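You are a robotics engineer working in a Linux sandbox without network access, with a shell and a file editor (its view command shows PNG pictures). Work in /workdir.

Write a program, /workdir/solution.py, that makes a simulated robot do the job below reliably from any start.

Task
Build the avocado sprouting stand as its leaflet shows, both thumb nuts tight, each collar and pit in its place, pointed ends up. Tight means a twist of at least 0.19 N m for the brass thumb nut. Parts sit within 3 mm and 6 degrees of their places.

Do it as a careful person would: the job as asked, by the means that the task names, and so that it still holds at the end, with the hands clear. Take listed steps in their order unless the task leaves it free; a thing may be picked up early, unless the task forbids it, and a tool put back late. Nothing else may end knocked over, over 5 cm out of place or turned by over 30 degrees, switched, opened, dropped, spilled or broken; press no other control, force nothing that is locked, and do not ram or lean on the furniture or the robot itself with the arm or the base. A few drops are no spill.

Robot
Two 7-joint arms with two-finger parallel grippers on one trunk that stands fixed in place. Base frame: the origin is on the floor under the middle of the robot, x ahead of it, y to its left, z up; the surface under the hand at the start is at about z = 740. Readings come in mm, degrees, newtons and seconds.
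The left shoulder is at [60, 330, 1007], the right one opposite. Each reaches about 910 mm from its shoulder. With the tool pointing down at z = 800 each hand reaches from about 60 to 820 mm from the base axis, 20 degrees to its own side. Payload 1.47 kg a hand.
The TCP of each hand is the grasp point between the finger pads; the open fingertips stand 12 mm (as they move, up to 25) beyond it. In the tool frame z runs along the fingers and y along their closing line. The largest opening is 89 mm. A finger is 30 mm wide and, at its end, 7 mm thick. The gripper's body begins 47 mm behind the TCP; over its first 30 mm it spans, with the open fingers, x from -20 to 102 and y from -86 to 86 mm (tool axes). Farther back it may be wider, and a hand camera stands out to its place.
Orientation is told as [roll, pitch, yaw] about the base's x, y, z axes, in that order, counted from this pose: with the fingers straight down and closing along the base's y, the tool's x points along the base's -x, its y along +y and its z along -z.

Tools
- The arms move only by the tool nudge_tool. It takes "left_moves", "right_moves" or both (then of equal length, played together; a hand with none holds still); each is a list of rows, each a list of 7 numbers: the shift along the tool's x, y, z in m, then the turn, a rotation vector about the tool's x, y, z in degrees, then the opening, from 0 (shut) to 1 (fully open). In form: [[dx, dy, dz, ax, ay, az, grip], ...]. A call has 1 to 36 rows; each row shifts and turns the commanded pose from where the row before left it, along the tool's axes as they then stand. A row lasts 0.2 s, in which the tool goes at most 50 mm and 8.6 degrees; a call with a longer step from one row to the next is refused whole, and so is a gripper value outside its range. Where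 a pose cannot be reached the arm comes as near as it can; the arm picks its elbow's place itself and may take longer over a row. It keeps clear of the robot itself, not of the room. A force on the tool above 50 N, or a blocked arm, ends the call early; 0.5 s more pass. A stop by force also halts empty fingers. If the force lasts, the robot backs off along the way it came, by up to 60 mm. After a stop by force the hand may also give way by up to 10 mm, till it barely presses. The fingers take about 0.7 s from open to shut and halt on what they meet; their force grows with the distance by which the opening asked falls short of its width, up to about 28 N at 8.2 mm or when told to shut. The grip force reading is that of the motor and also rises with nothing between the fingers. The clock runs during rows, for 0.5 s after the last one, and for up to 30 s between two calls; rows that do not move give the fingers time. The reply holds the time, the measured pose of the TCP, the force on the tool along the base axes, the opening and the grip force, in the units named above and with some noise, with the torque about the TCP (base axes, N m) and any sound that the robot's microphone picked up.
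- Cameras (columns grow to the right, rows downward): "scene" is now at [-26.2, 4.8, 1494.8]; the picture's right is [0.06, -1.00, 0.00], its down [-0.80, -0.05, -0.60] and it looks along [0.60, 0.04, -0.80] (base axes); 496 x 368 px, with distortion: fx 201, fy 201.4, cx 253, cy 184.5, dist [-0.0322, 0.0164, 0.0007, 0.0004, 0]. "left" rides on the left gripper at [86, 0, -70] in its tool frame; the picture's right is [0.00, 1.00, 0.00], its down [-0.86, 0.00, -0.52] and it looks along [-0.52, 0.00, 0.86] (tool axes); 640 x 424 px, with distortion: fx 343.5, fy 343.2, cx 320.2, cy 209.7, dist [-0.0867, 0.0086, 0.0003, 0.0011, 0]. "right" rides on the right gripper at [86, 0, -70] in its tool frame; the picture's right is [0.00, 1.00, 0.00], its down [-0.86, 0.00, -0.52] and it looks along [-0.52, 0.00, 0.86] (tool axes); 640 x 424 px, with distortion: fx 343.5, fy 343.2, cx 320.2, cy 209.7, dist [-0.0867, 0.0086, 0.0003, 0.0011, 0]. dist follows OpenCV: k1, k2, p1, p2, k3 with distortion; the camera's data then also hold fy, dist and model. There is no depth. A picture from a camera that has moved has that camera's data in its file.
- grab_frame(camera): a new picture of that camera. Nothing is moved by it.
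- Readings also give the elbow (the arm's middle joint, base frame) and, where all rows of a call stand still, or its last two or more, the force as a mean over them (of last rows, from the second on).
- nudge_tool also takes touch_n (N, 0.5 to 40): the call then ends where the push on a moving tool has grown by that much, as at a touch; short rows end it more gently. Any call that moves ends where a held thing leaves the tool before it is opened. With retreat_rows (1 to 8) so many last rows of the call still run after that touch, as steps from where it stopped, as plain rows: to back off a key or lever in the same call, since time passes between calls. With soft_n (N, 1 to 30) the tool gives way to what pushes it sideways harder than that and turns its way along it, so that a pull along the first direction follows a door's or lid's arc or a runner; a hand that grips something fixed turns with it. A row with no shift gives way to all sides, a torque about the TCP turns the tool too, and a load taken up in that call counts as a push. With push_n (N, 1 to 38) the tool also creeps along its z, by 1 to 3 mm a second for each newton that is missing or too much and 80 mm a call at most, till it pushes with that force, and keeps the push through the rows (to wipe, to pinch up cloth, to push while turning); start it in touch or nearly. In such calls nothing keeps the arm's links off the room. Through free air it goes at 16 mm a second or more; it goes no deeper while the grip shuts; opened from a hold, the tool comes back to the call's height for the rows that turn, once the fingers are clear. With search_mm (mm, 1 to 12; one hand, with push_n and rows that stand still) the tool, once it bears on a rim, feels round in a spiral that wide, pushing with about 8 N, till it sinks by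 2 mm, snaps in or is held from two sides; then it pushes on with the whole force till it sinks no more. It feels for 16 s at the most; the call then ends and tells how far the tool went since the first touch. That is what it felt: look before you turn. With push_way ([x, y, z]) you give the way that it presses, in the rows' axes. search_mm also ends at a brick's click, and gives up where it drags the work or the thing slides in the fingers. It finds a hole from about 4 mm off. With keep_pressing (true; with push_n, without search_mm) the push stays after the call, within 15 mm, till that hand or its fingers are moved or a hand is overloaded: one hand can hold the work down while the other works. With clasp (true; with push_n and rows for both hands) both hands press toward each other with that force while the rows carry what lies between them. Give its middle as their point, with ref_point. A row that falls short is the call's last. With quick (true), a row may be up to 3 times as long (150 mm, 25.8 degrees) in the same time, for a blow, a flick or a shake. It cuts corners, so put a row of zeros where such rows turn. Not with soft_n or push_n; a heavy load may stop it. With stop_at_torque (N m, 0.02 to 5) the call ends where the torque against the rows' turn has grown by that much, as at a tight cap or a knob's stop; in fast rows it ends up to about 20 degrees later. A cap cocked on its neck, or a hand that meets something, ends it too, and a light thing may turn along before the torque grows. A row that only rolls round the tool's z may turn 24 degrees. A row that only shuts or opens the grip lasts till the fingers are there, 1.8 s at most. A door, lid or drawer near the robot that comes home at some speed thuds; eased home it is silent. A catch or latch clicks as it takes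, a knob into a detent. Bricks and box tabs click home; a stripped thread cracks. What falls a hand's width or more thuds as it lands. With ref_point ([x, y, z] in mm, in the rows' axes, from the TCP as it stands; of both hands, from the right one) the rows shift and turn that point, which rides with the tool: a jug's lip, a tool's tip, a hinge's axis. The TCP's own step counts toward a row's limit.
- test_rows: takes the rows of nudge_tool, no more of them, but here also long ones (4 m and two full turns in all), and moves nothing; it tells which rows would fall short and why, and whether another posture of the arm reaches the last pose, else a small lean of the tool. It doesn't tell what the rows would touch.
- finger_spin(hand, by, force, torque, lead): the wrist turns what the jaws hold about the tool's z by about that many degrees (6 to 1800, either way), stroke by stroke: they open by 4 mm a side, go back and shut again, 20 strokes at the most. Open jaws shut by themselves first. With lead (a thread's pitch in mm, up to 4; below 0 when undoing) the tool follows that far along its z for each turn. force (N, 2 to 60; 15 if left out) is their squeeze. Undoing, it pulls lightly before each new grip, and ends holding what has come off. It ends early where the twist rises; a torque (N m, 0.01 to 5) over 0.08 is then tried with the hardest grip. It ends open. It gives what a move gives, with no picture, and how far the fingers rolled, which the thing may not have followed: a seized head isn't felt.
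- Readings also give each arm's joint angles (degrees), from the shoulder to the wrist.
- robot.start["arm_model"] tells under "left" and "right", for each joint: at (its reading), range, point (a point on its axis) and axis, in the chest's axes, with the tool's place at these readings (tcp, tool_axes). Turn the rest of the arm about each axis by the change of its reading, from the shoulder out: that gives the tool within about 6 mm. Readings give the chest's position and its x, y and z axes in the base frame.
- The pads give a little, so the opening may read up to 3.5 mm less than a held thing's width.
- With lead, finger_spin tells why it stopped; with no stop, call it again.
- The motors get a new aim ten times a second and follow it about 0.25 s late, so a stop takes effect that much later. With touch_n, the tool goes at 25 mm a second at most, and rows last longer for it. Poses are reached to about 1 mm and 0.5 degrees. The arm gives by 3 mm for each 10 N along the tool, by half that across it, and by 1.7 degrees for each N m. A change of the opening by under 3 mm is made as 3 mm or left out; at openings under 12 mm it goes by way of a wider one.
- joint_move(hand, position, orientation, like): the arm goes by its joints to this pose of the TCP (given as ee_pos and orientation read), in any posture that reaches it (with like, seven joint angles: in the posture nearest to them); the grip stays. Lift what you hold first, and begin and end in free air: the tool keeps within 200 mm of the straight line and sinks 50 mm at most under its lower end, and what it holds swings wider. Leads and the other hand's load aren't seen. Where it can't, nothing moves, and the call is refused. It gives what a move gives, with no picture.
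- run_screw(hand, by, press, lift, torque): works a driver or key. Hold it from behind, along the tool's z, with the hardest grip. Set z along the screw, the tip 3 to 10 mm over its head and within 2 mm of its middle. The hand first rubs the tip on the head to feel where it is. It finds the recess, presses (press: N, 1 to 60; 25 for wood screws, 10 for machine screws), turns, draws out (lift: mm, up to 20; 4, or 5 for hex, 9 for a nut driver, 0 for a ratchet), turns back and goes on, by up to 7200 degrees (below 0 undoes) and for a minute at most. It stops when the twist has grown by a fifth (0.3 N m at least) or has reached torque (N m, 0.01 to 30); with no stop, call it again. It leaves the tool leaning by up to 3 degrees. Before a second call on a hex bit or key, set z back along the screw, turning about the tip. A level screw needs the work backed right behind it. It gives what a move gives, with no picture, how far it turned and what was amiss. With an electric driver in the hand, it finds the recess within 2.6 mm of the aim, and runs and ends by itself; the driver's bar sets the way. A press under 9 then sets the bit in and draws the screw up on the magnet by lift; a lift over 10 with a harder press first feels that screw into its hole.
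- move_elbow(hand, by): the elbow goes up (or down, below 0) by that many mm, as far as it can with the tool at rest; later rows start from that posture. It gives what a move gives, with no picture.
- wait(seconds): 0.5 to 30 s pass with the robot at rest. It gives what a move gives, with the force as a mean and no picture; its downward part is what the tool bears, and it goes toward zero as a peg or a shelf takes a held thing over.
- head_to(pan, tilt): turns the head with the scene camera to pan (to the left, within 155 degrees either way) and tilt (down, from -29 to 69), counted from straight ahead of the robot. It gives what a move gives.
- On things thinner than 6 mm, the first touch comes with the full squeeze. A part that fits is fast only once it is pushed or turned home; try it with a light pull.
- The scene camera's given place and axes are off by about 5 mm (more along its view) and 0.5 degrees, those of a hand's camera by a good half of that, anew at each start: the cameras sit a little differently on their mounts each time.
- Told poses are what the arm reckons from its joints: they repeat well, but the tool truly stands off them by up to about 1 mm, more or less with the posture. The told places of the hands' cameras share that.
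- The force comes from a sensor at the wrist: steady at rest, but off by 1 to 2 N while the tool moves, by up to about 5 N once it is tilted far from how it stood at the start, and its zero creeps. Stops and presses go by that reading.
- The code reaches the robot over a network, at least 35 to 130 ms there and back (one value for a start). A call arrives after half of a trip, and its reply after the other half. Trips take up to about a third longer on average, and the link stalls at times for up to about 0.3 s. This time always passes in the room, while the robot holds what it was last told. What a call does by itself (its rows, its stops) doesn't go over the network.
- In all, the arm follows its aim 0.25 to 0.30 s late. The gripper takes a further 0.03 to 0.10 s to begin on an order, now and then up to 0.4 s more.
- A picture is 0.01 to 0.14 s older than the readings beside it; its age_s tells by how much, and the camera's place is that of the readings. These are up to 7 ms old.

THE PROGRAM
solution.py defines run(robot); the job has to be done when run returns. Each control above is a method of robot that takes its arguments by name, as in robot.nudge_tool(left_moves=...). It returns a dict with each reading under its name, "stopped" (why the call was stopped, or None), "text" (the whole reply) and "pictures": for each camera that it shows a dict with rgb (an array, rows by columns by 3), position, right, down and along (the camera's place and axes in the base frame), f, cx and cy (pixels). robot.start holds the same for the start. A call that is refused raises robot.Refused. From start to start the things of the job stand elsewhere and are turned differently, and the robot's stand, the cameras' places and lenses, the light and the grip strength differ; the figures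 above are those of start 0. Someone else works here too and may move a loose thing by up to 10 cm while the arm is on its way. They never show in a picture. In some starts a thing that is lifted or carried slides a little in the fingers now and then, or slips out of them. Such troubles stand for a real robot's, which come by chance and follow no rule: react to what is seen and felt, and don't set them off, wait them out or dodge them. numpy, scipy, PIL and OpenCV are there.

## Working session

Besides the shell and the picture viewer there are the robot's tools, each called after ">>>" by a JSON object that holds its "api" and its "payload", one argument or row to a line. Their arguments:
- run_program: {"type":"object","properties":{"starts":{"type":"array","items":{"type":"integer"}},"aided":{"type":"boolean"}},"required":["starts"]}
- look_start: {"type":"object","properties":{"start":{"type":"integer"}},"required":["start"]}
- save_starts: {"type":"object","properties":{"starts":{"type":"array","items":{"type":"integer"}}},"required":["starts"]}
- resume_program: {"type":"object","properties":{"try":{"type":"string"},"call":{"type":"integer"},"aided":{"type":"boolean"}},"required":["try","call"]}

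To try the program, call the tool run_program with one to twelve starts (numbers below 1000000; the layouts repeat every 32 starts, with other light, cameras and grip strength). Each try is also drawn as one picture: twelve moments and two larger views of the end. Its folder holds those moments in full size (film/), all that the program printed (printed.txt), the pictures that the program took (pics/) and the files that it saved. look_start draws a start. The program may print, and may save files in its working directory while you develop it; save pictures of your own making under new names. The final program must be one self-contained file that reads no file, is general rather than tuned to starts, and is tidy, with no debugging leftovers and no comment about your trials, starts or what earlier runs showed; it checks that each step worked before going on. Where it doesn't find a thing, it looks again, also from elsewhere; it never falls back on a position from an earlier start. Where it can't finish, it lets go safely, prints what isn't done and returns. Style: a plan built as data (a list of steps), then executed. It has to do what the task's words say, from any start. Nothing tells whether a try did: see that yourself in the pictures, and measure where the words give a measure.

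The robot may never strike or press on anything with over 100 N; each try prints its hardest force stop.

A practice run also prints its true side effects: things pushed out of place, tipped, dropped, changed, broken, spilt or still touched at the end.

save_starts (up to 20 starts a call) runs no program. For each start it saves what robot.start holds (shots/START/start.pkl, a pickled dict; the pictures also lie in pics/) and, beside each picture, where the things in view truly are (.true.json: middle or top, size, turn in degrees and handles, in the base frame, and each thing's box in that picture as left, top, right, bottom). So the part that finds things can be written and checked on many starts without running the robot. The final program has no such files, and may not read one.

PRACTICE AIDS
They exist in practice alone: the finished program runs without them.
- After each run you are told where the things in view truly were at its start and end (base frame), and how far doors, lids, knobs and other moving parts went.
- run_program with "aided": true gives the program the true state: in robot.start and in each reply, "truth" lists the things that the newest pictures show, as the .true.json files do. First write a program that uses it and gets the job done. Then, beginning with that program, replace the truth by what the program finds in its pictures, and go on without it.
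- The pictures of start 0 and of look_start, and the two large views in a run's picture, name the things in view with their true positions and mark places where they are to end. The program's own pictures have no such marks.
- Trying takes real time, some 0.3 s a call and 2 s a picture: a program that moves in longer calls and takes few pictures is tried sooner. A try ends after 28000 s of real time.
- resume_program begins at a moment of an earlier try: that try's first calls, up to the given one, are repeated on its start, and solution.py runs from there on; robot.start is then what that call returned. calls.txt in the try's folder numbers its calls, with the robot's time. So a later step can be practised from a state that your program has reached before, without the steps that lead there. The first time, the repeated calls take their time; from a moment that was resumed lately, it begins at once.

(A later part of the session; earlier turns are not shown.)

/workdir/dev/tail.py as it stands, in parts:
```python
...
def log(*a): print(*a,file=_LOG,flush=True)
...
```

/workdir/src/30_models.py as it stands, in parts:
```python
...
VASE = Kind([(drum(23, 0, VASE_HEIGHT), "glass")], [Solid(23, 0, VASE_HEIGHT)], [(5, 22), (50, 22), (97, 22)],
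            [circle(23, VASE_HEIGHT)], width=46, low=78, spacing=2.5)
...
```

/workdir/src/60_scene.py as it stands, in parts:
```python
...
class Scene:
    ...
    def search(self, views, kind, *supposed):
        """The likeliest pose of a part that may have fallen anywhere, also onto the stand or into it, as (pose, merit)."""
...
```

```bash
cd /workdir && for s in 247 249 251; do n=$(grep -n -E "LOWER VASE (False|True pecks (7|11))" runs/030_start$s/log.txt | head -1 | cut -d: -f1); m=$(head -$n runs/030_start$s/log.txt | grep -n MOVE | tail -1 | cut -d: -f1); echo == $s; sed -n "${m},$((n+3))p" runs/030_start$s/log.txt | grep -v -E "nudge_ n[0-9]+  p.*w[0-9.]+ *$" | cut -c1-150; done
```

```text
== 247
  MOVE VASE [737.3 134.7 740.3] left final=True to [635.3  14.  756. ] cost 4 [165.  10.  -0.] c2 [119.  10.   0.] c2
    study VASE p[71] ag1.49 at[736.8 134.8 740.3] d[-0.4  0.  -0. ] r[0. 0. 0.]
  #216 t717 l nudge_ n1 {'touch_n': 6} p[734.6 135.9 843.3] a[165.3   9.8   0. ] F[0.2 0.4 0.4] w68.4  
    study VASE p[72] ag1.22 at[736.9 134.6 740.3] d[ 0.  -0.2 -0. ] r[ 0.  0. -0.]
    hold p73 (1.5, 0.05, 0.05) ag0.94 [-0.1  0.   0.   0.  -0.   0. ]
    hold p73 (4, 5, 6) ag0.94 [-0.2  0.   0.1  0.  -0.1  0. ]
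    hold p73 (0.05, 5, 3) ag0.95 [-0.   0.   0.1 -0.  -0.2 -0. ]
  #221 t723 l nudge_ n11  p[557.9  16.5 956.7] a[119.2   9.9  -0. ] F[ 0.1  0.4 -0.7] w45.6  q[ 22  17   9 100   3  55 -31]
    hold p74 (0.05, 5, 3) ag0.86 [ 0.   0.   0.2  0.  -0.2 -0. ]
    hold p74 (4, 5, 6) ag0.88 [ 0.  -0.   0.2 -0.  -0.2 -0. ]
    meas STAND p[74] ag0.81 at[636.2  91.8 740. ] d[-0.1 -0.2  0. ] r[-0. -0. -0.]
    home [634.   15.9 859.4]
  #224 t733 l nudge_ n36 {'touch_n': 5} p[635.5  14.8 864.3] a[119.3   9.8  -0. ] F[-1.1  2.9  0.7] w45.6  q[ 21  36   8  86   1  50 -34]
  #225 t734 l nudge_ n6 {'touch_n': 5} p[635.2  14.9 863.3] a[119.2   9.9  -0. ] F[-0.7  1.5  0. ] w45.6 STOP row 4: touch 
  #227 t737 l nudge_ n8 {'touch_n': 5} p[636.8  14.4 863.7] a[119.4   8.9   0.4] F[-1.8  2.7  0.3] w45.6 STOP row 5: touch q[ 21  37   8  84   1  52 -
  #229 t740 l nudge_ n8 {'touch_n': 5} p[636.7  14.1 863.6] a[119.3   8.6   0.8] F[-0.4  1.9  0. ] w45.6 STOP row 6: touch q[ 21  38   8  83   1  52 -
  #231 t742 l nudge_ n8 {'touch_n': 5} p[636.1  13.9 864.3] a[118.8   8.3   0.8] F[0.3 1.3 0.6] w45.6 STOP row 6: touch q[ 21  38   8  83   0  53 -34]
  #233 t745 l nudge_ n8 {'touch_n': 5} p[635.3  13.7 864.1] a[119.1   7.9  -0. ] F[-0.3  0.9  0.7] w45.6 STOP row 6: touch q[ 22  38   8  83   0  53 -
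  #235 t748 l nudge_ n8 {'touch_n': 5} p[635.   13.2 864.4] a[119.2   8.3  -0.5] F[-0.4  0.8  0.6] w45.6 STOP row 6: touch q[ 22  37   8  84  -1  52 -
  #237 t750 l nudge_ n8 {'touch_n': 5} p[636.8  15.1 862.9] a[119.4   9.5   1.7] F[0.  0.6 0.3] w45.6 STOP row 6: touch q[ 20  38   9  84   2  52 -35]
  #239 t753 l nudge_ n7 {'touch_n': 5} p[636.9  14.2 864. ] a[119.4   8.4   1.9] F[-0.4  0.3  0.8] w45.6 STOP row 5: touch 
  #241 t756 l nudge_ n8 {'touch_n': 5} p[635.3  13.2 864.5] a[119.3   8.2  -0.9] F[-0.3  0.3  0.4] w45.6 STOP row 5: touch q[ 22  37   8  84  -1  52 -
  #243 t758 l nudge_ n8 {'touch_n': 5} p[637.1  13.8 864.4] a[119.4   7.6   1.5] F[-0.3  0.2  0.3] w45.6 STOP row 6: touch q[ 21  39   8  81   0  55 -
  #245 t761 l nudge_ n8 {'touch_n': 5} p[636.   13.1 864.5] a[119.3   7.6  -0.3] F[-0.1  0.2  0.4] w45.6 STOP row 6: touch q[ 22  38   8  83  -1  53 -
  #247 t764 l nudge_ n8 {'touch_n': 5} p[636.6  13.5 864.3] a[118.9   7.2   0.7] F[-0.4  0.2  0.7] w45.6 STOP row 5: touch q[ 22  38   8  82  -1  55 -
  #249 t767 l nudge_ n8 {'touch_n': 5} p[636.2  14.5 864.1] a[119.4   9.9   1.1] F[-0.3  0.4  0.5] w45.6 STOP row 6: touch q[ 20  37   9  85   1  51 -
  #251 t770 l nudge_ n8 {'touch_n': 5} p[637.2  13.9 864.1] a[119.6   7.5   2.2] F[-0.3  0.1  0.6] w45.6 STOP row 6: touch q[ 20  39   9  81   0  56 -
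  #253 t772 l nudge_ n8 {'touch_n': 5} p[636.1  14.7 864.3] a[119.4   9.4   1.2] F[-0.1 -0.3  0.4] w45.6 STOP row 6: touch q[ 20  37   9  84   1  52 -
  #255 t775 l nudge_ n8 {'touch_n': 5} p[635.6  13.3 864.5] a[119.4   7.2  -0.9] F[-0.7 -0.1  0.6] w45.6 STOP row 5: touch q[ 22  38   8  83  -2  53 -
LOWER VASE False pecks 16 [0.6 2.5 5.2] tilt 2.9
    hold p75 (0.05, 5, 3) ag0.81 [ 0.   0.   0.2 -0.  -1.5 -0. ]
== 249
  MOVE VASE [624.  227.5 740.5] left final=True to [645.2 -88.8 756.1] cost 6 [165.  10.  -0.] c1 [121.  10.   0.] c5
    study VASE p[75] ag1.61 at[624.  226.8 740.5] d[-0.  -0.7  0. ] r[-0. -0.  0.]
  #232 t730 l nudge_ n1 {'touch_n': 6} p[622.3 227.2 843.9] a[164.8   9.7  -0.1] F[0.3 0.3 0. ] w68.4  
    study VASE p[76] ag1.72 at[624.2 227.2 740.5] d[ 0.3  0.4 -0. ] r[ 0.  0. -0.]
    hold p77 (1.5, 0.05, 0.05) ag0.91 [-0.2 -0.   0.   0.  -0.  -0. ]
    hold p77 (4, 5, 6) ag0.89 [-0.3 -0.   0.2 -0.  -0.2 -0. ]
    hold p77 (0.05, 5, 3) ag0.91 [-0. -0.  0. -0. -0. -0.]
  #237 t736 l nudge_ n14  p[570.  -86.9 961.3] a[120.9   9.8   0.2] F[ 0.5  0.6 -1.3] w46.0  q[ 23  32  20  78  -8  62 -16]
    hold p78 (0.05, 5, 3) ag0.96 [-0.  -0.   0.1 -0.  -0.2  0. ]
    hold p78 (4, 5, 6) ag0.96 [-0.3 -0.   0.4 -0.  -0.2 -0. ]
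    meas STAND p[78] ag0.81 at[643.8 -11.  740. ] d[-0.7 -0.2  0. ] r[-0.  0.  0.]
    home [643.6 -87.3 859.2]
  #240 t746 l nudge_ n36 {'touch_n': 5} p[644.5 -87.9 864.9] a[120.4   9.8  -0.3] F[-0.7  3.5  0.2] w46.0  q[ 24  51  17  62 -11  59 -20]
  #241 t748 l nudge_ n6 {'touch_n': 5} p[644.5 -87.9 862.8] a[120.4   9.9  -0.2] F[-0.3  1.8 -1.2] w46.0 STOP row 4: touch 
  #243 t751 l nudge_ n7 {'touch_n': 5} p[646.5 -88.3 863.1] a[120.7   8.6   0.6] F[-1.   3.4 -0.2] w46.0 STOP row 6: touch 
  #245 t753 l nudge_ n7 {'touch_n': 5} p[645.9 -88.4 862.9] a[120.6   8.7   0.7] F[-0.8  3.2 -0.1] w46.0 STOP row 6: touch 
  #247 t756 l nudge_ n7 {'touch_n': 5} p[646.4 -88.6 863.5] a[120.6   8.4   1. ] F[ 0.3  1.9 -0.4] w46.0 STOP row 5: touch 
  #249 t758 l nudge_ n8 {'touch_n': 5} p[646.3 -88.5 863.9] a[120.6   8.2   0.8] F[-0.2  2.2 -0.6] w46.0 STOP row 5: touch q[ 25  54  17  56 -11  64 -
  #251 t761 l nudge_ n8 {'touch_n': 5} p[646.  -88.6 864.1] a[120.7   8.5   1.6] F[ 0.4  1.9 -0.6] w46.0 STOP row 5: touch q[ 25  54  18  56 -10  64 -
  #253 t764 l nudge_ n8 {'touch_n': 5} p[645.5 -89.1 864.5] a[120.7   7.7   1.2] F[0.4 1.5 0.3] w46.0 STOP row 5: touch q[ 26  55  17  55 -11  65 -20]
  #255 t766 l nudge_ n8 {'touch_n': 5} p[645.5 -89.4 864.2] a[120.7   7.8   0.6] F[0.2 0.7 0.2] w46.0 STOP row 6: touch q[ 26  54  17  56 -11  65 -20]
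  #257 t769 l nudge_ n8 {'touch_n': 5} p[646.3 -87.4 862.3] a[120.8   9.9   1.4] F[0.2 0.9 0.1] w46.0 STOP row 7: touch q[ 24  53  18  60 -10  60 -21]
  #259 t772 l nudge_ n7 {'touch_n': 5} p[645.  -89.7 864.1] a[120.6   7.4  -0.3] F[ 0.5 -0.2  0.3] w46.0 STOP row 5: touch 
  #261 t775 l nudge_ n8 {'touch_n': 5} p[646.6 -87.3 862.2] a[120.8  10.    1.5] F[0.1 0.6 0. ] w46.0 STOP row 7: touch q[ 24  52  18  60 -10  60 -21]
  #263 t778 l nudge_ n7 {'touch_n': 5} p[646.4 -87.3 860.2] a[120.8   9.7   1.8] F[ 0.6  0.7 -2.1] w46.0 STOP row 6: touch 
LOWER VASE True pecks 11 [ 0.1 -1.6  1. ] tilt 1.7
    meas STAND p[79] ag0.74 at[643.9 -10.2 740. ] d[0.1 0.7 0. ] r[-0.   0.   0.1]
== 251
  MOVE VASE [743.6  72.8 740.2] left final=True to [645.9  12.4 756. ] cost 5 [165.  10.   0.] c2 [120.  10.   0.] c2
    study VASE p[52] ag1.80 at[742.7  72.1 740.2] d[-0.9 -0.7 -0. ] r[ 0.  0. -0.]
  #176 t606 l nudge_ n1 {'touch_n': 6} p[740.1  72.8 843.6] a[164.8  10.   -0.2] F[-0.5 -0.4 -0.2] w68.0  
    study VASE p[53] ag1.49 at[742.8  72.7 740.2] d[0.2 0.6 0. ] r[-0.  0. -0.]
    hold p54 (1.5, 0.05, 0.05) ag0.95 [-0.  0.  0.  0. -0. -0.]
    hold p54 (4, 5, 6) ag0.95 [ 0.1 -0.  -0.   0.  -0.3  0. ]
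    hold p54 (0.05, 5, 3) ag0.95 [ 0.  -0.   0.1  0.  -0.3  0. ]
  #181 t611 l nudge_ n10  p[570.   15.3 957.3] a[120.2  10.3   0.2] F[-0.5 -0.8 -0.9] w45.2  q[ 19  19  13  97   1  55 -30]
    hold p55 (0.05, 5, 3) ag0.89 [ 0.   0.   0.1  0.  -0.1 -0. ]
    hold p55 (4, 5, 6) ag0.89 [ 0.4 -0.  -0.3  0.  -0.1 -0. ]
    meas STAND p[55] ag0.81 at[646.   90.8 740. ] d[0.3 0.4 0. ] r[-0.   0.   0.1]
    home [645.   15.2 859.7]
  #184 t621 l nudge_ n36 {'touch_n': 5} p[644.8  16.1 863.9] a[120.1  10.2   0. ] F[-0.6 -0.5 -0.8] w45.2  q[ 18  38  11  84  -2  50 -32]
  #185 t622 l nudge_ n6 {'touch_n': 5} p[644.4  16.  862.7] a[120.2  10.2   0. ] F[-0.7 -0.5 -1.4] w45.2 STOP row 4: touch 
  #187 t625 l nudge_ n7 {'touch_n': 5} p[643.3  17.  862.2] a[120.1  11.1  -0.3] F[-0.6 -0.6 -1.6] w45.2 STOP row 5: touch 
  #189 t628 l nudge_ n7 {'touch_n': 5} p[644.1  17.3 863.5] a[120.1  11.4   0.1] F[-0.8 -0.3 -1.3] w45.2 STOP row 5: touch 
  #191 t630 l nudge_ n8 {'touch_n': 5} p[643.8  17.4 862.4] a[120.2  11.7   0.7] F[-0.5 -0.1 -1.2] w45.2 STOP row 6: touch q[ 17  37  12  86   0  48 -
  #193 t633 l nudge_ n7 {'touch_n': 5} p[643.4  17.  862.7] a[120.2  11.8   0. ] F[-1.1  0.1 -1.2] w45.2 STOP row 5: touch 
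  #195 t636 l nudge_ n7 {'touch_n': 5} p[643.1  16.4 864.2] a[120.1  11.6  -1. ] F[-1.   0.  -1.1] w45.2 STOP row 5: touch 
  #197 t638 l nudge_ n8 {'touch_n': 5} p[642.9  15.2 864. ] a[120.   10.6  -1.5] F[-0.8 -0.5 -0.7] w45.2 STOP row 5: touch q[ 19  37  11  86  -3  48 -
  #199 t641 l nudge_ n8 {'touch_n': 5} p[645.6  16.2 860. ] a[120.3   9.9   0.9] F[-0.6 -0.4  0.2] w45.2 STOP row 8: touch q[ 18  39  12  83  -1  51 -
LOWER VASE True pecks 7 [-0.9  0.6  0.3] tilt 0.9
    meas STAND p[56] ag0.83 at[646.   90.9 740. ] d[-0.   0.1  0. ] r[-0.   0.  -0.1]
```

```bash
cd /workdir && cat > dev/vases.py <<'E'
import glob,re,sys,numpy as np
for f in sorted(glob.glob(f'/workdir/runs/{sys.argv[1]}*/log.txt')):
    mv=None;F=None;row=[]
    for l in open(f):
        if 'MOVE VASE' in l and 'final=True' in l: mv=l;F=None
        elif 'MOVE' in l: mv=None
        if mv and "'touch_n': 5" in l and F is None: F=re.search(r'F\[(.*?)\]',l).group(1).split()
        if l.startswith('LOWER VASE') and mv:
            a=re.findall(r'\[(.*?)\]',mv); e=re.search(r'\[(.*?)\]',l).group(1).split()
            row.append(f"{'L' if 'left' in mv else 'R'} y{float(a[1].split()[1]):.0f} a{'/'.join(x[:-1] for x in a[3].split()[:2])} F{F[0]},{F[1]} pk{l.split()[4]}")
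    print(f[14:26],' | '.join(row))
E
python dev/vases.py 02[67]; python dev/vases.py 030; grep -n -i "vase" src/30_models.py | cut -c1-200
```

```text
026_start226 L y69 a120/-0 F-0.5,0.5 pk0 | L y-10 a135/10 F-0.3,0.2 pk1 | L y-88 a120/10 F-1.4,3.2 pk0
026_start229 L y81 a122/0 F-0.4,0. pk0 | L y2 a137/0 F-1.2,2.4 pk0 | L y-76 a122/10 F-0.7,0.5 pk1
026_start230 L y74 a119/-0 F-0.4,-0.2 pk0 | L y-4 a134/10 F-0.1,0.2 pk1 | L y-83 a119/10 F-0.5,0.2 pk1
026_start232 L y60 a118/0 F-0.2,-0.1 pk0 | L y-18 a132/10 F-0.1,0. pk0 | R y-96 a-122/10 F-0.4,-0.8 pk2
026_start235 L y106 a119/-0 F0.1,0.7 pk0 | L y28 a134/-0 F0.2,0.1 pk12 | L y-50 a119/10 F0.3,0.3 pk0
026_start236 L y137 a131/-0 F0.8,-0.1 pk0 | L y61 a145/10 F-0.4,2.1 pk1 | L y-16 a131/10 F0.1,1.1 pk0
026_start238 L y9 a123/-0 F0.2,0.3 pk0 | R y-69 a-147/10 F0.,0.7 pk0 | L y-147 a123/20 F-0.7,-0.1 pk0
026_start239 L y53 a114/10 F-0.1,0.3 pk0 | L y-25 a129/10 F0.1,0. pk0 | L y-103 a129/20 F0.,-0.1 pk0
027_start224 L y107 a122/-0 F-0.1,0.4 pk0 | L y29 a136/10 F0.2,-0.4 pk16 | L y29 a136/10 F0.2,-0.4 pk16 | L y29 a136/10 F0.2,-0.4 pk16 | L y29 a136/10 F0.2,-0.4 pk0 | L y29 a136/10 F-0.1,0.5 pk4 | L y-49 a121/10 F0.3,-0.1 pk3
027_start240 L y-30 a135/10 F-1.,1.1 pk0 | R y-108 a-135/10 F0.2,-0.7 pk16 | R y-108 a-135/10 F0.2,-0.7 pk9 | R y-186 a-135/20 F0.4,-0.4 pk13
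027_start241 L y24 a119/-0 F0.,0.1 pk1 | L y-54 a134/10 F0.,0. pk16 | L y-54 a134/10 F0.,0. pk0 | L y-133 a134/10 F0.2,0. pk6
027_start242 R y-111 a-124/-0 F-0.2,-0.1 pk0 | L y-33 a131/10 F1.3,1.1 pk0 | R y44 a-124/20 F0.5,-0.4 pk3
027_start243 L y73 a120/0 F-0.1,-0.3 pk0 | R y-5 a-135/-0 F0.2,0.6 pk0 | L y-83 a120/10 F-0.1,-0.2 pk12
027_start244 L y39 a125/-0 F0.2,0.1 pk0 | L y-39 a140/10 F0.5,-0.2 pk0 | R y-117 a-115/10 F0.4,-0.1 pk1
027_start245 L y107 a118/0 F0.2,0.6 pk0 | L y28 a148/-0 F0.2,0.7 pk0 | R y-50 a-122/10 F0.4,-0.1 pk1
027_start246 L y144 a131/-0 F0.8,1.1 pk0 | L y66 a145/-0 F0.3,0.8 pk0 | L y-11 a116/10 F0.2,0.6 pk0
030_start247 L y170 a119/0 F0.5,0.5 pk0 | L y92 a149/-0 F0.3,0.5 pk0 | L y14 a119/10 F-1.1,2.9 pk16 | L y14 a119/10 F-1.1,2.9 pk0
030_start248 L y119 a120/-0 F0.2,-0.5 pk0 | L y41 a135/10 F0.4,-0.4 pk0 | L y-37 a120/10 F0.5,-0.4 pk1
030_start249 L y68 a121/0 F0.1,0.4 pk0 | L y-10 a136/10 F0.,0.3 pk0 | L y-89 a121/10 F-0.7,3.5 pk11
030_start250 L y33 a111/10 F0.2,-0.3 pk0 | R y-44 a-144/-0 F-0.9,-0.4 pk0 | L y-121 a126/20 F0.3,-0.2 pk1
030_start251 L y169 a120/0 F-0.7,-0.5 pk0 | L y90 a135/10 F-0.5,-0.5 pk0 | L y12 a120/10 F-0.6,-0.5 pk7
030_start252 L y110 a121/-0 F-0.2,0.4 pk0 | L y33 a151/-0 F-0.1,0.5 pk0 | L y-46 a121/10 F0.,2.8 pk0
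030_start253 L y67 a120/-0 F0.1,-0.1 pk1 | L y-11 a135/-0 F0.4,0. pk0 | R y-89 a-120/10 F-0.5,0. pk1
030_start254 
176:VASE_HOLES = [(BORE, (x, 0)) for x in (-VASE_X, 0, VASE_X)]
185:BASE = board_kind(147, 42, BASE_HEIGHT, "walnut", VASE_HOLES, width=84, low=3, sides=1,
188:RAIL = board_kind(145, 30, RAIL_THICKNESS, "walnut", VASE_HOLES + [(3.5, at) for at in (STAKE_SPOT, (-POST_X, 0), (POST_X, 0))],
189:                  width=60, low=1.5, sides=1, bores=[(radius, 0, RAIL_THICKNESS, centre) for radius, centre in VASE_HOLES])
192:             bores=[(radius, RAIL_Z, RAIL_TOP, centre) for radius, centre in VASE_HOLES],
201:VASE = Kind([(drum(23, 0, VASE_HEIGHT), "glass")], [Solid(23, 0, VASE_HEIGHT)], [(5, 22), (50, 22), (97, 22)],
202:            [circle(23, VASE_HEIGHT)], width=46, low=78, spacing=2.5)
207:STOCK = {POST: 2, RAIL: 1, NUT: 2, VASE: 3, STAKE: 1, **dict.fromkeys([*COLLARS.values(), *PITS.values()], 1)}
```

```bash
cd /workdir && awk '/STEP 14/{f=1} f' runs/030_start247/log.txt | grep -v -E "nudge_ n[0-9]+  p.*w[0-9.]+ *$" | cut -c1-140 | head -42
```

```text
STEP 14 the stake t1070.9 cpu 82
  MOVE STAKE [ 716.3 -292.9  752. ] left final=True to [656.9  52.2 746. ] cost 66 [135.  60.  -0.] c35 [74. 60.  0.] c31
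  #414 t1077 r nudge_ n24  p[ 339.4 -470.5 1069.6] a[159.8  14.8   0. ] F[-0.2  0.2 -0.2] w88.8  q[-50 -48  14 141  16  72 -22]
  #415 t1082 l nudge_ n22  p[ 706.6 -284.4 1008.9] a[135.2  60.1  -0. ] F[-1.1  0.5  2.4] w27.6  q[-122  -76  123   30   76   29  -25]
    study STAKE p[119] ag1.44 at[ 717. -296.  752.] d[ 0.7 -3.1 -0. ] r[ 0. -0. -0.]
  #418 t1086 l nudge_ n1 {'touch_n': 6} p[ 707.5 -287.5  953.1] a[134.7  60.1   0.1] F[-0.9  0.5  2.5] w27.6  
    study STAKE p[120] ag1.64 at[ 719.9 -298.7  752. ] d[ 2.9 -2.7  0. ] r[ 0. -0.  0.]
    hold p121 (1.5, 0.05, 0.05) ag0.56 [-0.2  0.  -0.   0.  -0.  -0. ]
    hold p121 (4, 5, 6) ag0.77 [-0.3  0.  -0.2  0.  -0.9  0. ]
    hold p121 (0.05, 5, 3) ag0.75 [-0.   0.   0.1  0.  -1.  -0. ]
  #423 t1095 l nudge_ n22  p[ 661.6   68.6 1041.4] a[74.2 59.9  0.1] F[-1.3  0.3  2.2] w6.0  q[-150  -53  125   58   96  114 -111]
    meas STAND p[122] ag0.97 at[636.2  92.2 740. ] d[-0.4  0.6 -0. ] r[-0.  0.  0.]
    tip p122 [-0.2  2.8  0. ] from hole [ 0.1  3.6 10.8]
    home [661.2  68.9 947. ]
  #426 t1098 l nudge_ n36 {'touch_n': 3} p[ 661.8   68.6 1029.5] a[74.  60.9 -0.4] F[-1.3  0.3  2.7] w6.0 STOP row 5: touch q[-150  -54  125
    tip p123 [0.6 2.5 0.5] from hole [0.9 2.8 0. ]
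  #429 t1101 l nudge_ n36 {'touch_n': 3} p[ 661.8   68.7 1029.1] a[74.  62.  -0.2] F[-1.2  0.1  2.7] w6.0 STOP row 5: touch q[-150  -54  125
    tip p124 [0.8 1.4 0.3] from hole [0.3 0.4 0. ]
  #432 t1103 l nudge_ n36 {'touch_n': 3} p[ 660.5   68.5 1029. ] a[74.  62.  -0.2] F[-1.2  0.1  2.8] w6.0 STOP row 5: touch q[-150  -54  125
    tip p125 [-0.2  0.1 -0.1] from hole [-1.1  0.6  0. ]
  #435 t1106 l nudge_ n36 {'touch_n': 3} p[ 661.1   70.6 1029. ] a[73.5 62.  -0.1] F[-1.2  0.3  2.7] w6.0 STOP row 5: touch q[-150  -54  125
    tip p126 [-0.5 -0.6 -0. ] from hole [-1.3  1.7  0. ]
  #438 t1108 l nudge_ n36 {'touch_n': 3} p[ 661.4   69.9 1029.1] a[73.7 61.8 -0.7] F[-1.   0.3  2.8] w6.0 STOP row 5: touch q[-150  -54  125
    tip p127 [0.2 0.5 0.2] from hole [0.9 1.8 0. ]
  #441 t1111 l nudge_ n36 {'touch_n': 3} p[ 661.6   68.4 1028.8] a[74.  62.4 -0.3] F[-1.   0.   2.8] w6.0 STOP row 5: touch q[-150  -54  125
    tip p128 [ 0.8  1.6 -0. ] from hole [0.3 0.  0. ]
  #444 t1114 l nudge_ n36 {'touch_n': 3} p[ 660.8   69.2 1028.8] a[73.9 62.5 -0.3] F[-1.   0.3  3. ] w6.0 STOP row 5: touch q[-150  -54  125
    tip p129 [-0.4 -0.4 -0.1] from hole [-0.9  0.4  0. ]
  #447 t1116 l nudge_ n36 {'touch_n': 3} p[ 661.1   67.8 1029. ] a[73.9 62.4 -0.3] F[-1.1  0.1  3. ] w6.0 STOP row 5: touch q[-150  -54  125
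    tip p130 [0.1 0.2 0. ] from hole [-0.4 -0.6  0. ]
  #450 t1119 l nudge_ n36 {'touch_n': 3} p[ 661.7   69.9 1028.8] a[74.  62.4 -0.3] F[-1.3  0.3  3.1] w6.0 STOP row 5: touch q[-150  -54  125
    tip p131 [-0.1 -0.2  0.1] from hole [-0.1  1.5  0. ]
  #453 t1122 l nudge_ n36 {'touch_n': 3} p[ 661.7   68.5 1028.7] a[73.9 62.5 -0.4] F[-1.1  0.1  2.9] w6.0 STOP row 5: touch q[-150  -54  125
    tip p132 [ 0.4  1.9 -0.2] from hole [0.7 1.9 0. ]
  #456 t1124 l nudge_ n36 {'touch_n': 3} p[ 662.8   67.6 1028.7] a[73.4 62.9 -0.5] F[-1.   0.3  2.9] w6.0 STOP row 5: touch q[-151  -55  125
    tip p133 [0.3 1.  0.1] from hole [1.8 0.3 0. ]
  #459 t1127 l nudge_ n36 {'touch_n': 3} p[ 661.7   68.4 1028.6] a[73.7 63.3 -0.7] F[-0.9  0.3  2.9] w6.0 STOP row 5: touch q[-150  -54  125
    tip p134 [ 0.1  0.2 -0.1] from hole [ 0.8 -0.5  0. ]
  #462 t1130 l nudge_ n36 {'touch_n': 3} p[ 660.2   68.  1028.6] a[73.7 63.3 -0.7] F[-1.   0.4  2.9] w6.0 STOP row 5: touch q[-149  -54  125
    tip p135 [-0.1 -0.2  0.2] from hole [-0.7 -1.1  0. ]
  #465 t1132 l nudge_ n36 {'touch_n': 3} p[ 660.9   70.2 1028.4] a[74.1 63.5 -0.1] F[-0.9  0.1  2.9] w6.0 STOP row 5: touch q[-150  -54  125
    tip p136 [0.5 0.6 0. ] from hole [-1.6  1.6  0. ]
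```

```bash
cd /workdir && wc -l src/* && cat src/50_hand*
```

```text
    12 src/00_head.py
    39 src/05_sizes.py
   124 src/10_geometry.py
   254 src/20_picture.py
    49 src/25_colour.py
   207 src/30_models.py
    47 src/35_calibration.py
   274 src/40_finding.py
   180 src/50_hand.py
   240 src/60_scene.py
   375 src/70_planning.py
   208 src/75_looking.py
   335 src/80_building.py
    50 src/90_plan.py
  2394 total
# ---------------------------------------------------------------- one arm


class Hand:
    """An arm with its gripper and camera."""

    def __init__(self, link, name, side):
        self.link, self.name, self.side = link, name, side
        self.shoulder = np.array([60.0, 330.0 * side, 1007.0])
        self.mount = np.zeros(9)
        self.rest = frame((412, 330 * side, 1046), tool_turn(180, 31))
        self.parking = frame((340, 470 * side, 1070), tool_turn(180 + 20 * side, 15))
        self.seats = []
        self.aim = self.pose
        self.asked = FULL_OPENING
        self.part = None
        self.hold = None
        self.first_sight = None
        self.origin = None
        self.strained = False
        self.way_out = None

    def reading(self, name):
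        return self.link.reply[f"{self.name}_{name}"]

    @property
    def told(self):
        turn = Rotation.from_euler("xyz", self.reading("orientation"), degrees=True).as_matrix()
        return frame(self.reading("ee_pos"), turn @ TOOL_DOWN)

    @property
    def pose(self):
        return shifted(self.told, self.mount[6:])

    @property
    def opening(self):
        return float(self.reading("gripper_width"))

    @property
    def force(self):
        return np.array(self.reading("ft_force"), float)

    @property
    def joints(self):
        return np.array(self.reading("joint angles"), float)

    def pad(self):
        """The middle between the pads in the tool's frame, with y across them and z as far down as may be."""
        down = unit(-self.pose[2, :3] * (1, 0, 1))
        return frame((0, 0, finger_reach(self.opening) - 10), np.array([np.cross((0, 1, 0), down), (0, 1, 0), down]).T)

    def cramped(self):
        """Whether the elbow has wandered so far that a joint may run out of travel."""
        sideways = abs(np.prod(np.sin(np.radians(self.joints[1:3]))))
        return self.strained or sideways > 0.45 or bool((np.abs(self.joints[[0, 2, 4]]) > (100, 100, 60)).any())

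    def wrist(self, tool):
        flange = tool[:3, 3] - WRIST_BACK * tool[:3, 2]
        inward = unit((self.shoulder - flange) * (1, 1, 0))
        lean = tool[:3, 2] - UP
        return flange + WRIST_ASIDE * (inward - lean * (inward @ tool[:3, 2]) / max(1 - tool[2, 2], 0.1))

    def forearm(self, tool):
        """The wrist's pose, with x along the forearm as flat as that may lie."""
        wrist = self.wrist(tool)
        way = self.shoulder + 130 * UP - wrist
        return flat(*wrist, heading(way)) @ frame(turn=swing((1, 0, 0), (np.linalg.norm(way[:2]), 0, way[2])))

    def spare_reach(self, tool):
        return ARM_SPAN - float(np.linalg.norm(self.wrist(tool) - self.shoulder))

    def bearing(self, tool):
        return heading(tool[:3, 3] - WRIST_BACK * tool[:3, 2] - self.shoulder)

    def twist(self, tool):
        """About where the last joint stands at this pose; it ends near 175 degrees either way."""
        return wrap(tool_angles(tool[:3, :3])[0] - self.bearing(tool) - 180)

    def within_reach(self, tool, spare=8.0):
        """The pose, drawn toward the shoulder as far as the arm's length demands."""
        for _ in range(4):
            lack = spare - self.spare_reach(tool)
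            if lack <= 0.2:
                break
            tool = shifted(tool, 1.05 * lack * unit((self.shoulder - self.wrist(tool)) * (1, 1, 0)))
        return tool

    def clear_of_shoulder(self, tool):
        outward = (tool[:3, 3] - WRIST_BACK * tool[:3, 2] - self.shoulder) * (1, 1, 0)
        return shifted(tool, max(0.0, 240 - np.linalg.norm(outward)) * unit(outward))

    def leg(self, start, end, stride):
        """Like line, but drawn in wherever the wrist would swing out of the arm's reach."""
        spare = min(15.0, self.spare_reach(start), self.spare_reach(end))
        return [self.within_reach(pose, spare) for pose in self.line(start, end, stride)]

    def through(self, corners, stride=42.0):
        legs = [self.leg(a, b, stride) for a, b in zip(corners, corners[1:]) if np.abs(a - b).max() > 1e-3]
        return sum(legs, []) or corners[-1:]

    def climb(self, pose, height, spare, inward=0.0):
        """Poses from this one up to a height: at first straight, then drawn in till the arm has so much reach to spare."""
        rise = height - pose[2, 3]
        shares = np.linspace(0, 1, math.ceil(rise / 38) + 1)[1:]
        return [pose] + [self.within_reach(shifted(pose, (-inward * share ** 2, 0, rise * share)), 3 + (spare - 3) * share ** 2)
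                         for share in shares]

    def line(self, start, end, stride=45.0, count=None):
        """Poses from start to end, turning the way that the last joint allows."""
        a, b = tool_angles(start[:3, :3]), tool_angles(end[:3, :3])
        around = self.twist(end) - self.twist(start) + wrap(self.bearing(end) - self.bearing(start))
        b[0] = a[0] + (wrap(b[0] - a[0]) if abs(wrap(b[0] - a[0])) < 20 else around)
        shift = end[:3, 3] - start[:3, 3]
        count = count or math.ceil(max(1, np.linalg.norm(shift) / stride, np.linalg.norm(b - a) / 8))
        return [frame(start[:3, 3] + shift * k, tool_turn(*(a + (b - a) * k))) for k in np.arange(1, count + 1) / count]

    def rows(self, path, start=None):
        rows, last = [], self.aim if start is None else start
        grip = float(np.clip(self.asked / FULL_OPENING, 0, 1))
        for pose in path:
            step = inverse(last) @ pose
            count = math.ceil(max(np.linalg.norm(step[:3, 3]) / 49, np.linalg.norm(rotation_vector(step[:3, :3])) / 8.5, 0.5))
            for k in range(1, count + 1):
                nearer = pose if k == count else last @ frame(step[:3, 3] / (count - k + 1),
                                                              rotation(rotation_vector(step[:3, :3]) / (count - k + 1)))
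                piece = inverse(last) @ nearer
                rows.append([*map(float, piece[:3, 3] / 1000), *map(float, rotation_vector(piece[:3, :3])), grip])
                last, step = nearer, inverse(nearer) @ pose
        return rows

    def play(self, path, **options):
        """Send the tool through the poses. Gives why it was stopped, or None."""
        rows = self.rows(path)
        for first in range(0, len(rows), 36):
            stopped = self.link.call("nudge_tool", **{f"{self.name}_moves": rows[first:first + 36]}, **options)["stopped"]
            if stopped:
                break
        way = unit((path[-1] - [self.aim, *path][-2])[:3, 3]) * bool(stopped)
        reached = shifted(path[-1], way * (way @ (self.pose - path[-1])[:3, 3]))
        miss = as_six(inverse(reached) @ self.pose)
        near = np.linalg.norm(miss[:3]) < 5 and np.linalg.norm(miss[3:]) < 2
        self.aim = reached @ offset(0.4 * miss) if near else self.pose
        return stopped

    def reset(self):
        """Go to the resting pose in a posture that leaves the wrist room to turn either way."""
        self.link.call("joint_move", hand=self.name, position=self.rest[:3, 3].tolist(), orientation=[0, 31, 180],
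                       like=[0, -50, 0, 155, 0, 44, 0])
        self.aim, self.strained = self.pose, False

    def move(self, goal, stride=45.0, **options):
        return self.play(self.line(self.aim, goal, stride), **options)

    def set_opening(self, width):
        self.asked = float(np.clip(width, 0, FULL_OPENING))
        self.link.call("nudge_tool", **{f"{self.name}_moves": self.rows([self.aim] * 2)})

    def picture(self):
        data = self.link.robot.grab_frame(camera=self.name)["pictures"][self.name]
        picture = Picture(data, self.mount, self.told, self.opening)
        self.seats.append(as_six(inverse(self.told) @ picture.told))
        picture.told_tool = picture.told @ inverse(offset(np.median(self.seats, 0)))
        if self.part:
            self.part.pose = picture.tool @ self.hold
        return picture


class Link:
    """The robot, with its latest readings."""

    def __init__(self, robot):
        self.robot = robot
        self.reply = robot.start

    def call(self, control, **arguments):
        try:
            self.reply = getattr(self.robot, control)(**arguments)
        except self.robot.Refused as refusal:
            raise Trouble(f"{control} was refused: {refusal}") from refusal
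        return self.reply
```

```bash
cd /workdir && cat src/75_looking*
```

```text
# ---------------------------------------------------------------- getting about and looking

SIDE_VIEWS = (-110, 110)


class Lookout:
    """Moves the hands over the table and keeps the scene up to date with their cameras."""

    def __init__(self, robot, places):
        self.link = Link(robot)
        self.hands = [Hand(self.link, "left", 1), Hand(self.link, "right", -1)]
        self.scene = Scene(places)
        self.planner = Planner(self.scene, self.hands)
        self.stand_just_found = False
        self.shifts = itertools.cycle(((-40, 60), (40, -50), (0, 0), (-90, -40), (20, 110)))

    def lose(self, part, why):
        if part is self.scene.base:
            part.doubtful = True
        else:
            self.scene.forget(part)
        return Trouble(why)

    def check_grip(self, hand, stopped=None):
        if hand.part and (hand.opening < hand.asked + 2.5 or "left the tool" in (stopped or "")):
            part, hand.part, hand.way_out = hand.part, None, UP
            part.pose = hand.pose @ hand.hold
            raise self.lose(part, "the part slipped out of the fingers")

    def travel(self, hand, goal):
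        stopped = hand.play(self.planner.route(hand, goal))
        self.check_grip(hand, stopped)
        miss = as_six(inverse(goal) @ hand.pose)
        if stopped or np.linalg.norm(miss[:3]) > 6 or np.linalg.norm(miss[3:]) > 3:
            hand.strained = True
            raise Trouble(f"the {hand.name} hand did not get to its pose ({stopped or 'out of reach'})")

    def park(self, hand):
        if gap(hand.aim, hand.parking) > 20:
            self.travel(hand, hand.parking)

    def go(self, hand, goal):
        """Take a hand to a pose by a free way, with the other hand out of it."""
        self.park(self.hands[hand is self.hands[0]])
        if hand.cramped() and not hand.part:
            hand.play(self.planner.route(hand, hand.rest))
            hand.reset()
        self.travel(hand, goal)

    def look_from(self, hand, tool):
        """A picture from this pose, or from as near as the arm and the things around allow."""
        hand.asked = FULL_OPENING
        tool = hand.within_reach(tool, 20)
        while min(self.scene.clearance(moved(tool, gripper_cloud(round(FULL_OPENING)))), self.scene.headroom(hand.forearm(tool))) < 18:
            tool = hand.within_reach(shifted(tool, 10 * UP), 20)
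        self.go(hand, tool)
        return hand.picture()

    def look_around(self, hand, point, twists, pitch=0.0):
        """Pictures from several sides, with the fingers over a point."""
        ahead = heading(point - hand.shoulder) + 180
        twists = sorted(twists, reverse=hand.twist(hand.aim) > 0)
        return [self.look_from(hand, frame(point, tool_turn(ahead + twist, pitch))) for twist in twists]

    def nearer_hand(self, point):
        """The hand that is nearer to a point; one that is out of its parking place counts as a little nearer."""
        return min(self.hands, key=lambda hand: np.linalg.norm(point - hand.shoulder) - 40 * (gap(hand.aim, hand.parking) > 20))

    def look_over(self, part):
        """Pictures of a part from above and from several sides."""
        cloud = moved(part.pose, part.kind.cloud)
        point = np.r_[cloud[:, :2].mean(0), cloud[:, 2].max() + 60]
        return self.look_around(self.nearer_hand(point), point, (-100, 0, 100))

    def look_aslant(self, pit):
        """Pictures of a seated pit from its sides, which show how it leans. The fingers stay above any leaves."""
        point = moved(pit.pose, (0, 0, PIT_BELLY)) + (135 if pit.kind is PITS["leafy"] else 50) * UP
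        return self.look_around(self.nearer_hand(point), point, SIDE_VIEWS, -20)

    def overview(self, shift=(0, 0)):
        """Pictures straight down on the whole table."""
        turn = tool_turn(180, 31)
        return [self.look_from(hand, frame((x + shift[0], (y + shift[1]) * hand.side, 1150) - turn @ CAMERA_SEAT, turn))
                for hand in self.hands for x, y in ((450, 330), (740, 330), (690, 50), (450, 50))]

    def find_base(self):
        """Look over the table, from other places each time, till the stand's base shows. Gives its pose and the pictures."""
        for shift in ((0, 0), *itertools.islice(self.shifts, 3)):
            pictures = self.overview(shift)
            for pose in self.scene.chart(pictures).find_base():
                return flat(*pose[:2, 3], TABLE, heading(pose[:, 0])), pictures
        raise Trouble("the stand's base is not in sight")

    def survey(self):
        """Find the stand's base, calibrate the cameras on it and find the parts."""
        for hand in self.hands:
            hand.set_opening(FULL_OPENING)
            hand.reset()
        base, pictures = self.find_base()
        around = [picture for hand in self.hands[::-1]
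                  for picture in self.look_around(hand, np.r_[base[:2, 3], 985], (-135, -45, 45, 135))]
        base, agreement = calibrate(around + pictures[2:4] + pictures[6:8], [hand.mount for hand in self.hands], base)
        if agreement < 0.5:
            raise Trouble("the cameras' views of the base do not agree")
        for hand in self.hands:
            hand.aim = hand.pose
        for picture in pictures:
            picture.recalibrated()
        self.scene.base = self.scene.add(BASE, Views(pictures + around).facing(BASE, base))
        self.scene.take_stock(pictures + around)

    def look_for(self, kind):
        """Look over the table again if any part is missing, then closely where it was lost, and go on till one of this kind is found."""
        mirages = []
        for part in list(self.scene.things):
            if part.doubtful and not part.lost and not self.examine(part):
                self.scene.forget(part)
        for _ in range(4):
            for part in self.scene.take_stock(self.overview(next(self.shifts)), mirages) if self.scene.incomplete() else ():
                if not self.examine(part):
                    self.scene.things.remove(part)
                    mirages.append(part)
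            while self.scene.shadows:
                shadow = self.scene.shadows.pop()
                if self.scene.missing(shadow.kind) and not self.examine(self.scene.add(shadow.kind, shadow.pose, doubtful=True)):
                    self.scene.things.pop()
            if self.scene.loose(kind):
                return
        raise Trouble("the part is nowhere in sight")

    def examine(self, part):
        """Find out from close by how a part lies that may have fallen or rolled. Gives whether it is there."""
        for _ in range(2):
            before = part.pose
            pose, merit = self.scene.search(self.scene.views(self.look_over(part), part), part.kind, before)
            if merit < part.kind.seen:
                return False
            part.pose = pose
            if gap(pose, before) < 50:
                break
        part.doubtful = False
        return True

    def look_at(self, hand, part):
        """Measure a loose part from where the hand is. Gives how far it is from where it was thought to be, or None if unseen."""
        kind, picture = self.scene.kind_of(part), hand.picture()
        leeway = 0.02 if kind is not RAIL and tilt(part.pose) < 2 else 1.5 if kind is RAIL or kind.layer == "pit" else 0.4
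        pose, merit = self.scene.views([picture], part).study(kind, part.pose, (6, 6, leeway, leeway, leeway, 4))
        if merit < kind.glimpsed:
            return None
        shift = float(np.linalg.norm(moved(pose, (0, 0, kind.middle)) - moved(part.pose, (0, 0, kind.middle))))
        if shift > 5 or not picture.flat:
            self.scene.carry(part, pose)
        return shift

    def measure_stand(self, pictures):
        """Take a new measure of the stand. Gives whether the pictures show it near where it was."""
        base = self.scene.base
        pose, agreement = self.scene.views(pictures, base).measure(self.scene.kind_of(base), base.pose, (2, 2, 0.01, 0.01, 0.01, 0.8))
        if agreement > 0.5 and (gap(pose, base.pose) > 5 or not pictures[0].flat):
            self.scene.carry(base, pose)
        return agreement > 0.5 or agreement > 0.3 and gap(pose, base.pose) < 1.5

    def find_stand(self):
        """Look for the stand after it has been shifted."""
        base = self.scene.base
        if not self.measure_stand(self.look_over(base)):
            pose, _ = self.find_base()
            self.scene.carry(base, max((pose, pose @ flat(0, 0, 0, 180)), key=lambda trial: trial[:3, 0] @ base.pose[:3, 0]))
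            if not self.measure_stand(self.look_over(base)):
                raise Trouble("the stand is not in sight")
        base.doubtful, self.stand_just_found = False, True

    def measure_collar(self, pit_place, pictures):
        """The seat that a pit's collar offers, as the pictures show it."""
        collar = min((thing for thing in self.scene.things if thing.kind in COLLARS.values()),
                     key=lambda thing: gap(thing.pose, self.scene.base.pose @ pit_place))
        upright = flat(*collar.pose[:2, 3], TABLE + COLLAR_Z)
        pose, agreement = self.scene.views(pictures, collar).measure(collar.kind, upright, (1.5, 1.5, 0.02, 0.02, 0.02, 1))
        if agreement > 0.4:
            depth = unit(pictures[0].pose[:3, 2] * (1, 1, 0)) * pictures[0].flat
            collar.pose = shifted(pose, depth * (depth @ (upright - pose)[:3, 3]))
        return frame((*collar.pose[:2, 3], TABLE + PIT_Z), self.scene.base.pose[:3, :3])

    def sits_right(self, part, pictures, lean):
        """Whether the pictures show a built-in part in its place. Its pose is noted if they show it at all."""
        self.measure_stand(pictures)
        views, middle = self.scene.views(pictures, part), (0, 0, part.kind.middle)
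        goal = self.measure_collar(part.goal, pictures) if part.kind.layer == "pit" else self.scene.base.pose @ part.goal
        supposed = frame(goal[:3, 3], swing(part.pose[:3, 2], UP) @ part.pose[:3, :3])
        if part.kind.layer == "pit":
            pose, merit = views.study(part.kind, supposed, (1, 1, 1, 8, 8, 8))
        else:
            pose, merit = views.as_supposed(part.kind, supposed)
        if merit < part.kind.seen:
            return False
        part.pose = pose
        return np.linalg.norm(moved(pose, middle) - moved(goal, middle)) < 3 and tilt(pose) < lean

    def confirm(self, part, lean, hand=None):
        """Make sure that a part sits in its place, at first from where a hand is; if it doesn't, it counts as loose again."""
        pit = part.kind.layer == "pit"
        if hand and not pit and self.sits_right(part, [hand.picture()], lean):
            return
        if self.sits_right(part, self.look_aslant(part) if pit else self.look_over(part), lean):
            return
        part.goal, part.doubtful = None, not pit or gap(part.pose, self.scene.base.pose @ part.goal) > 3 or tilt(part.pose) < lean
        raise Trouble("the part does not sit right")
```

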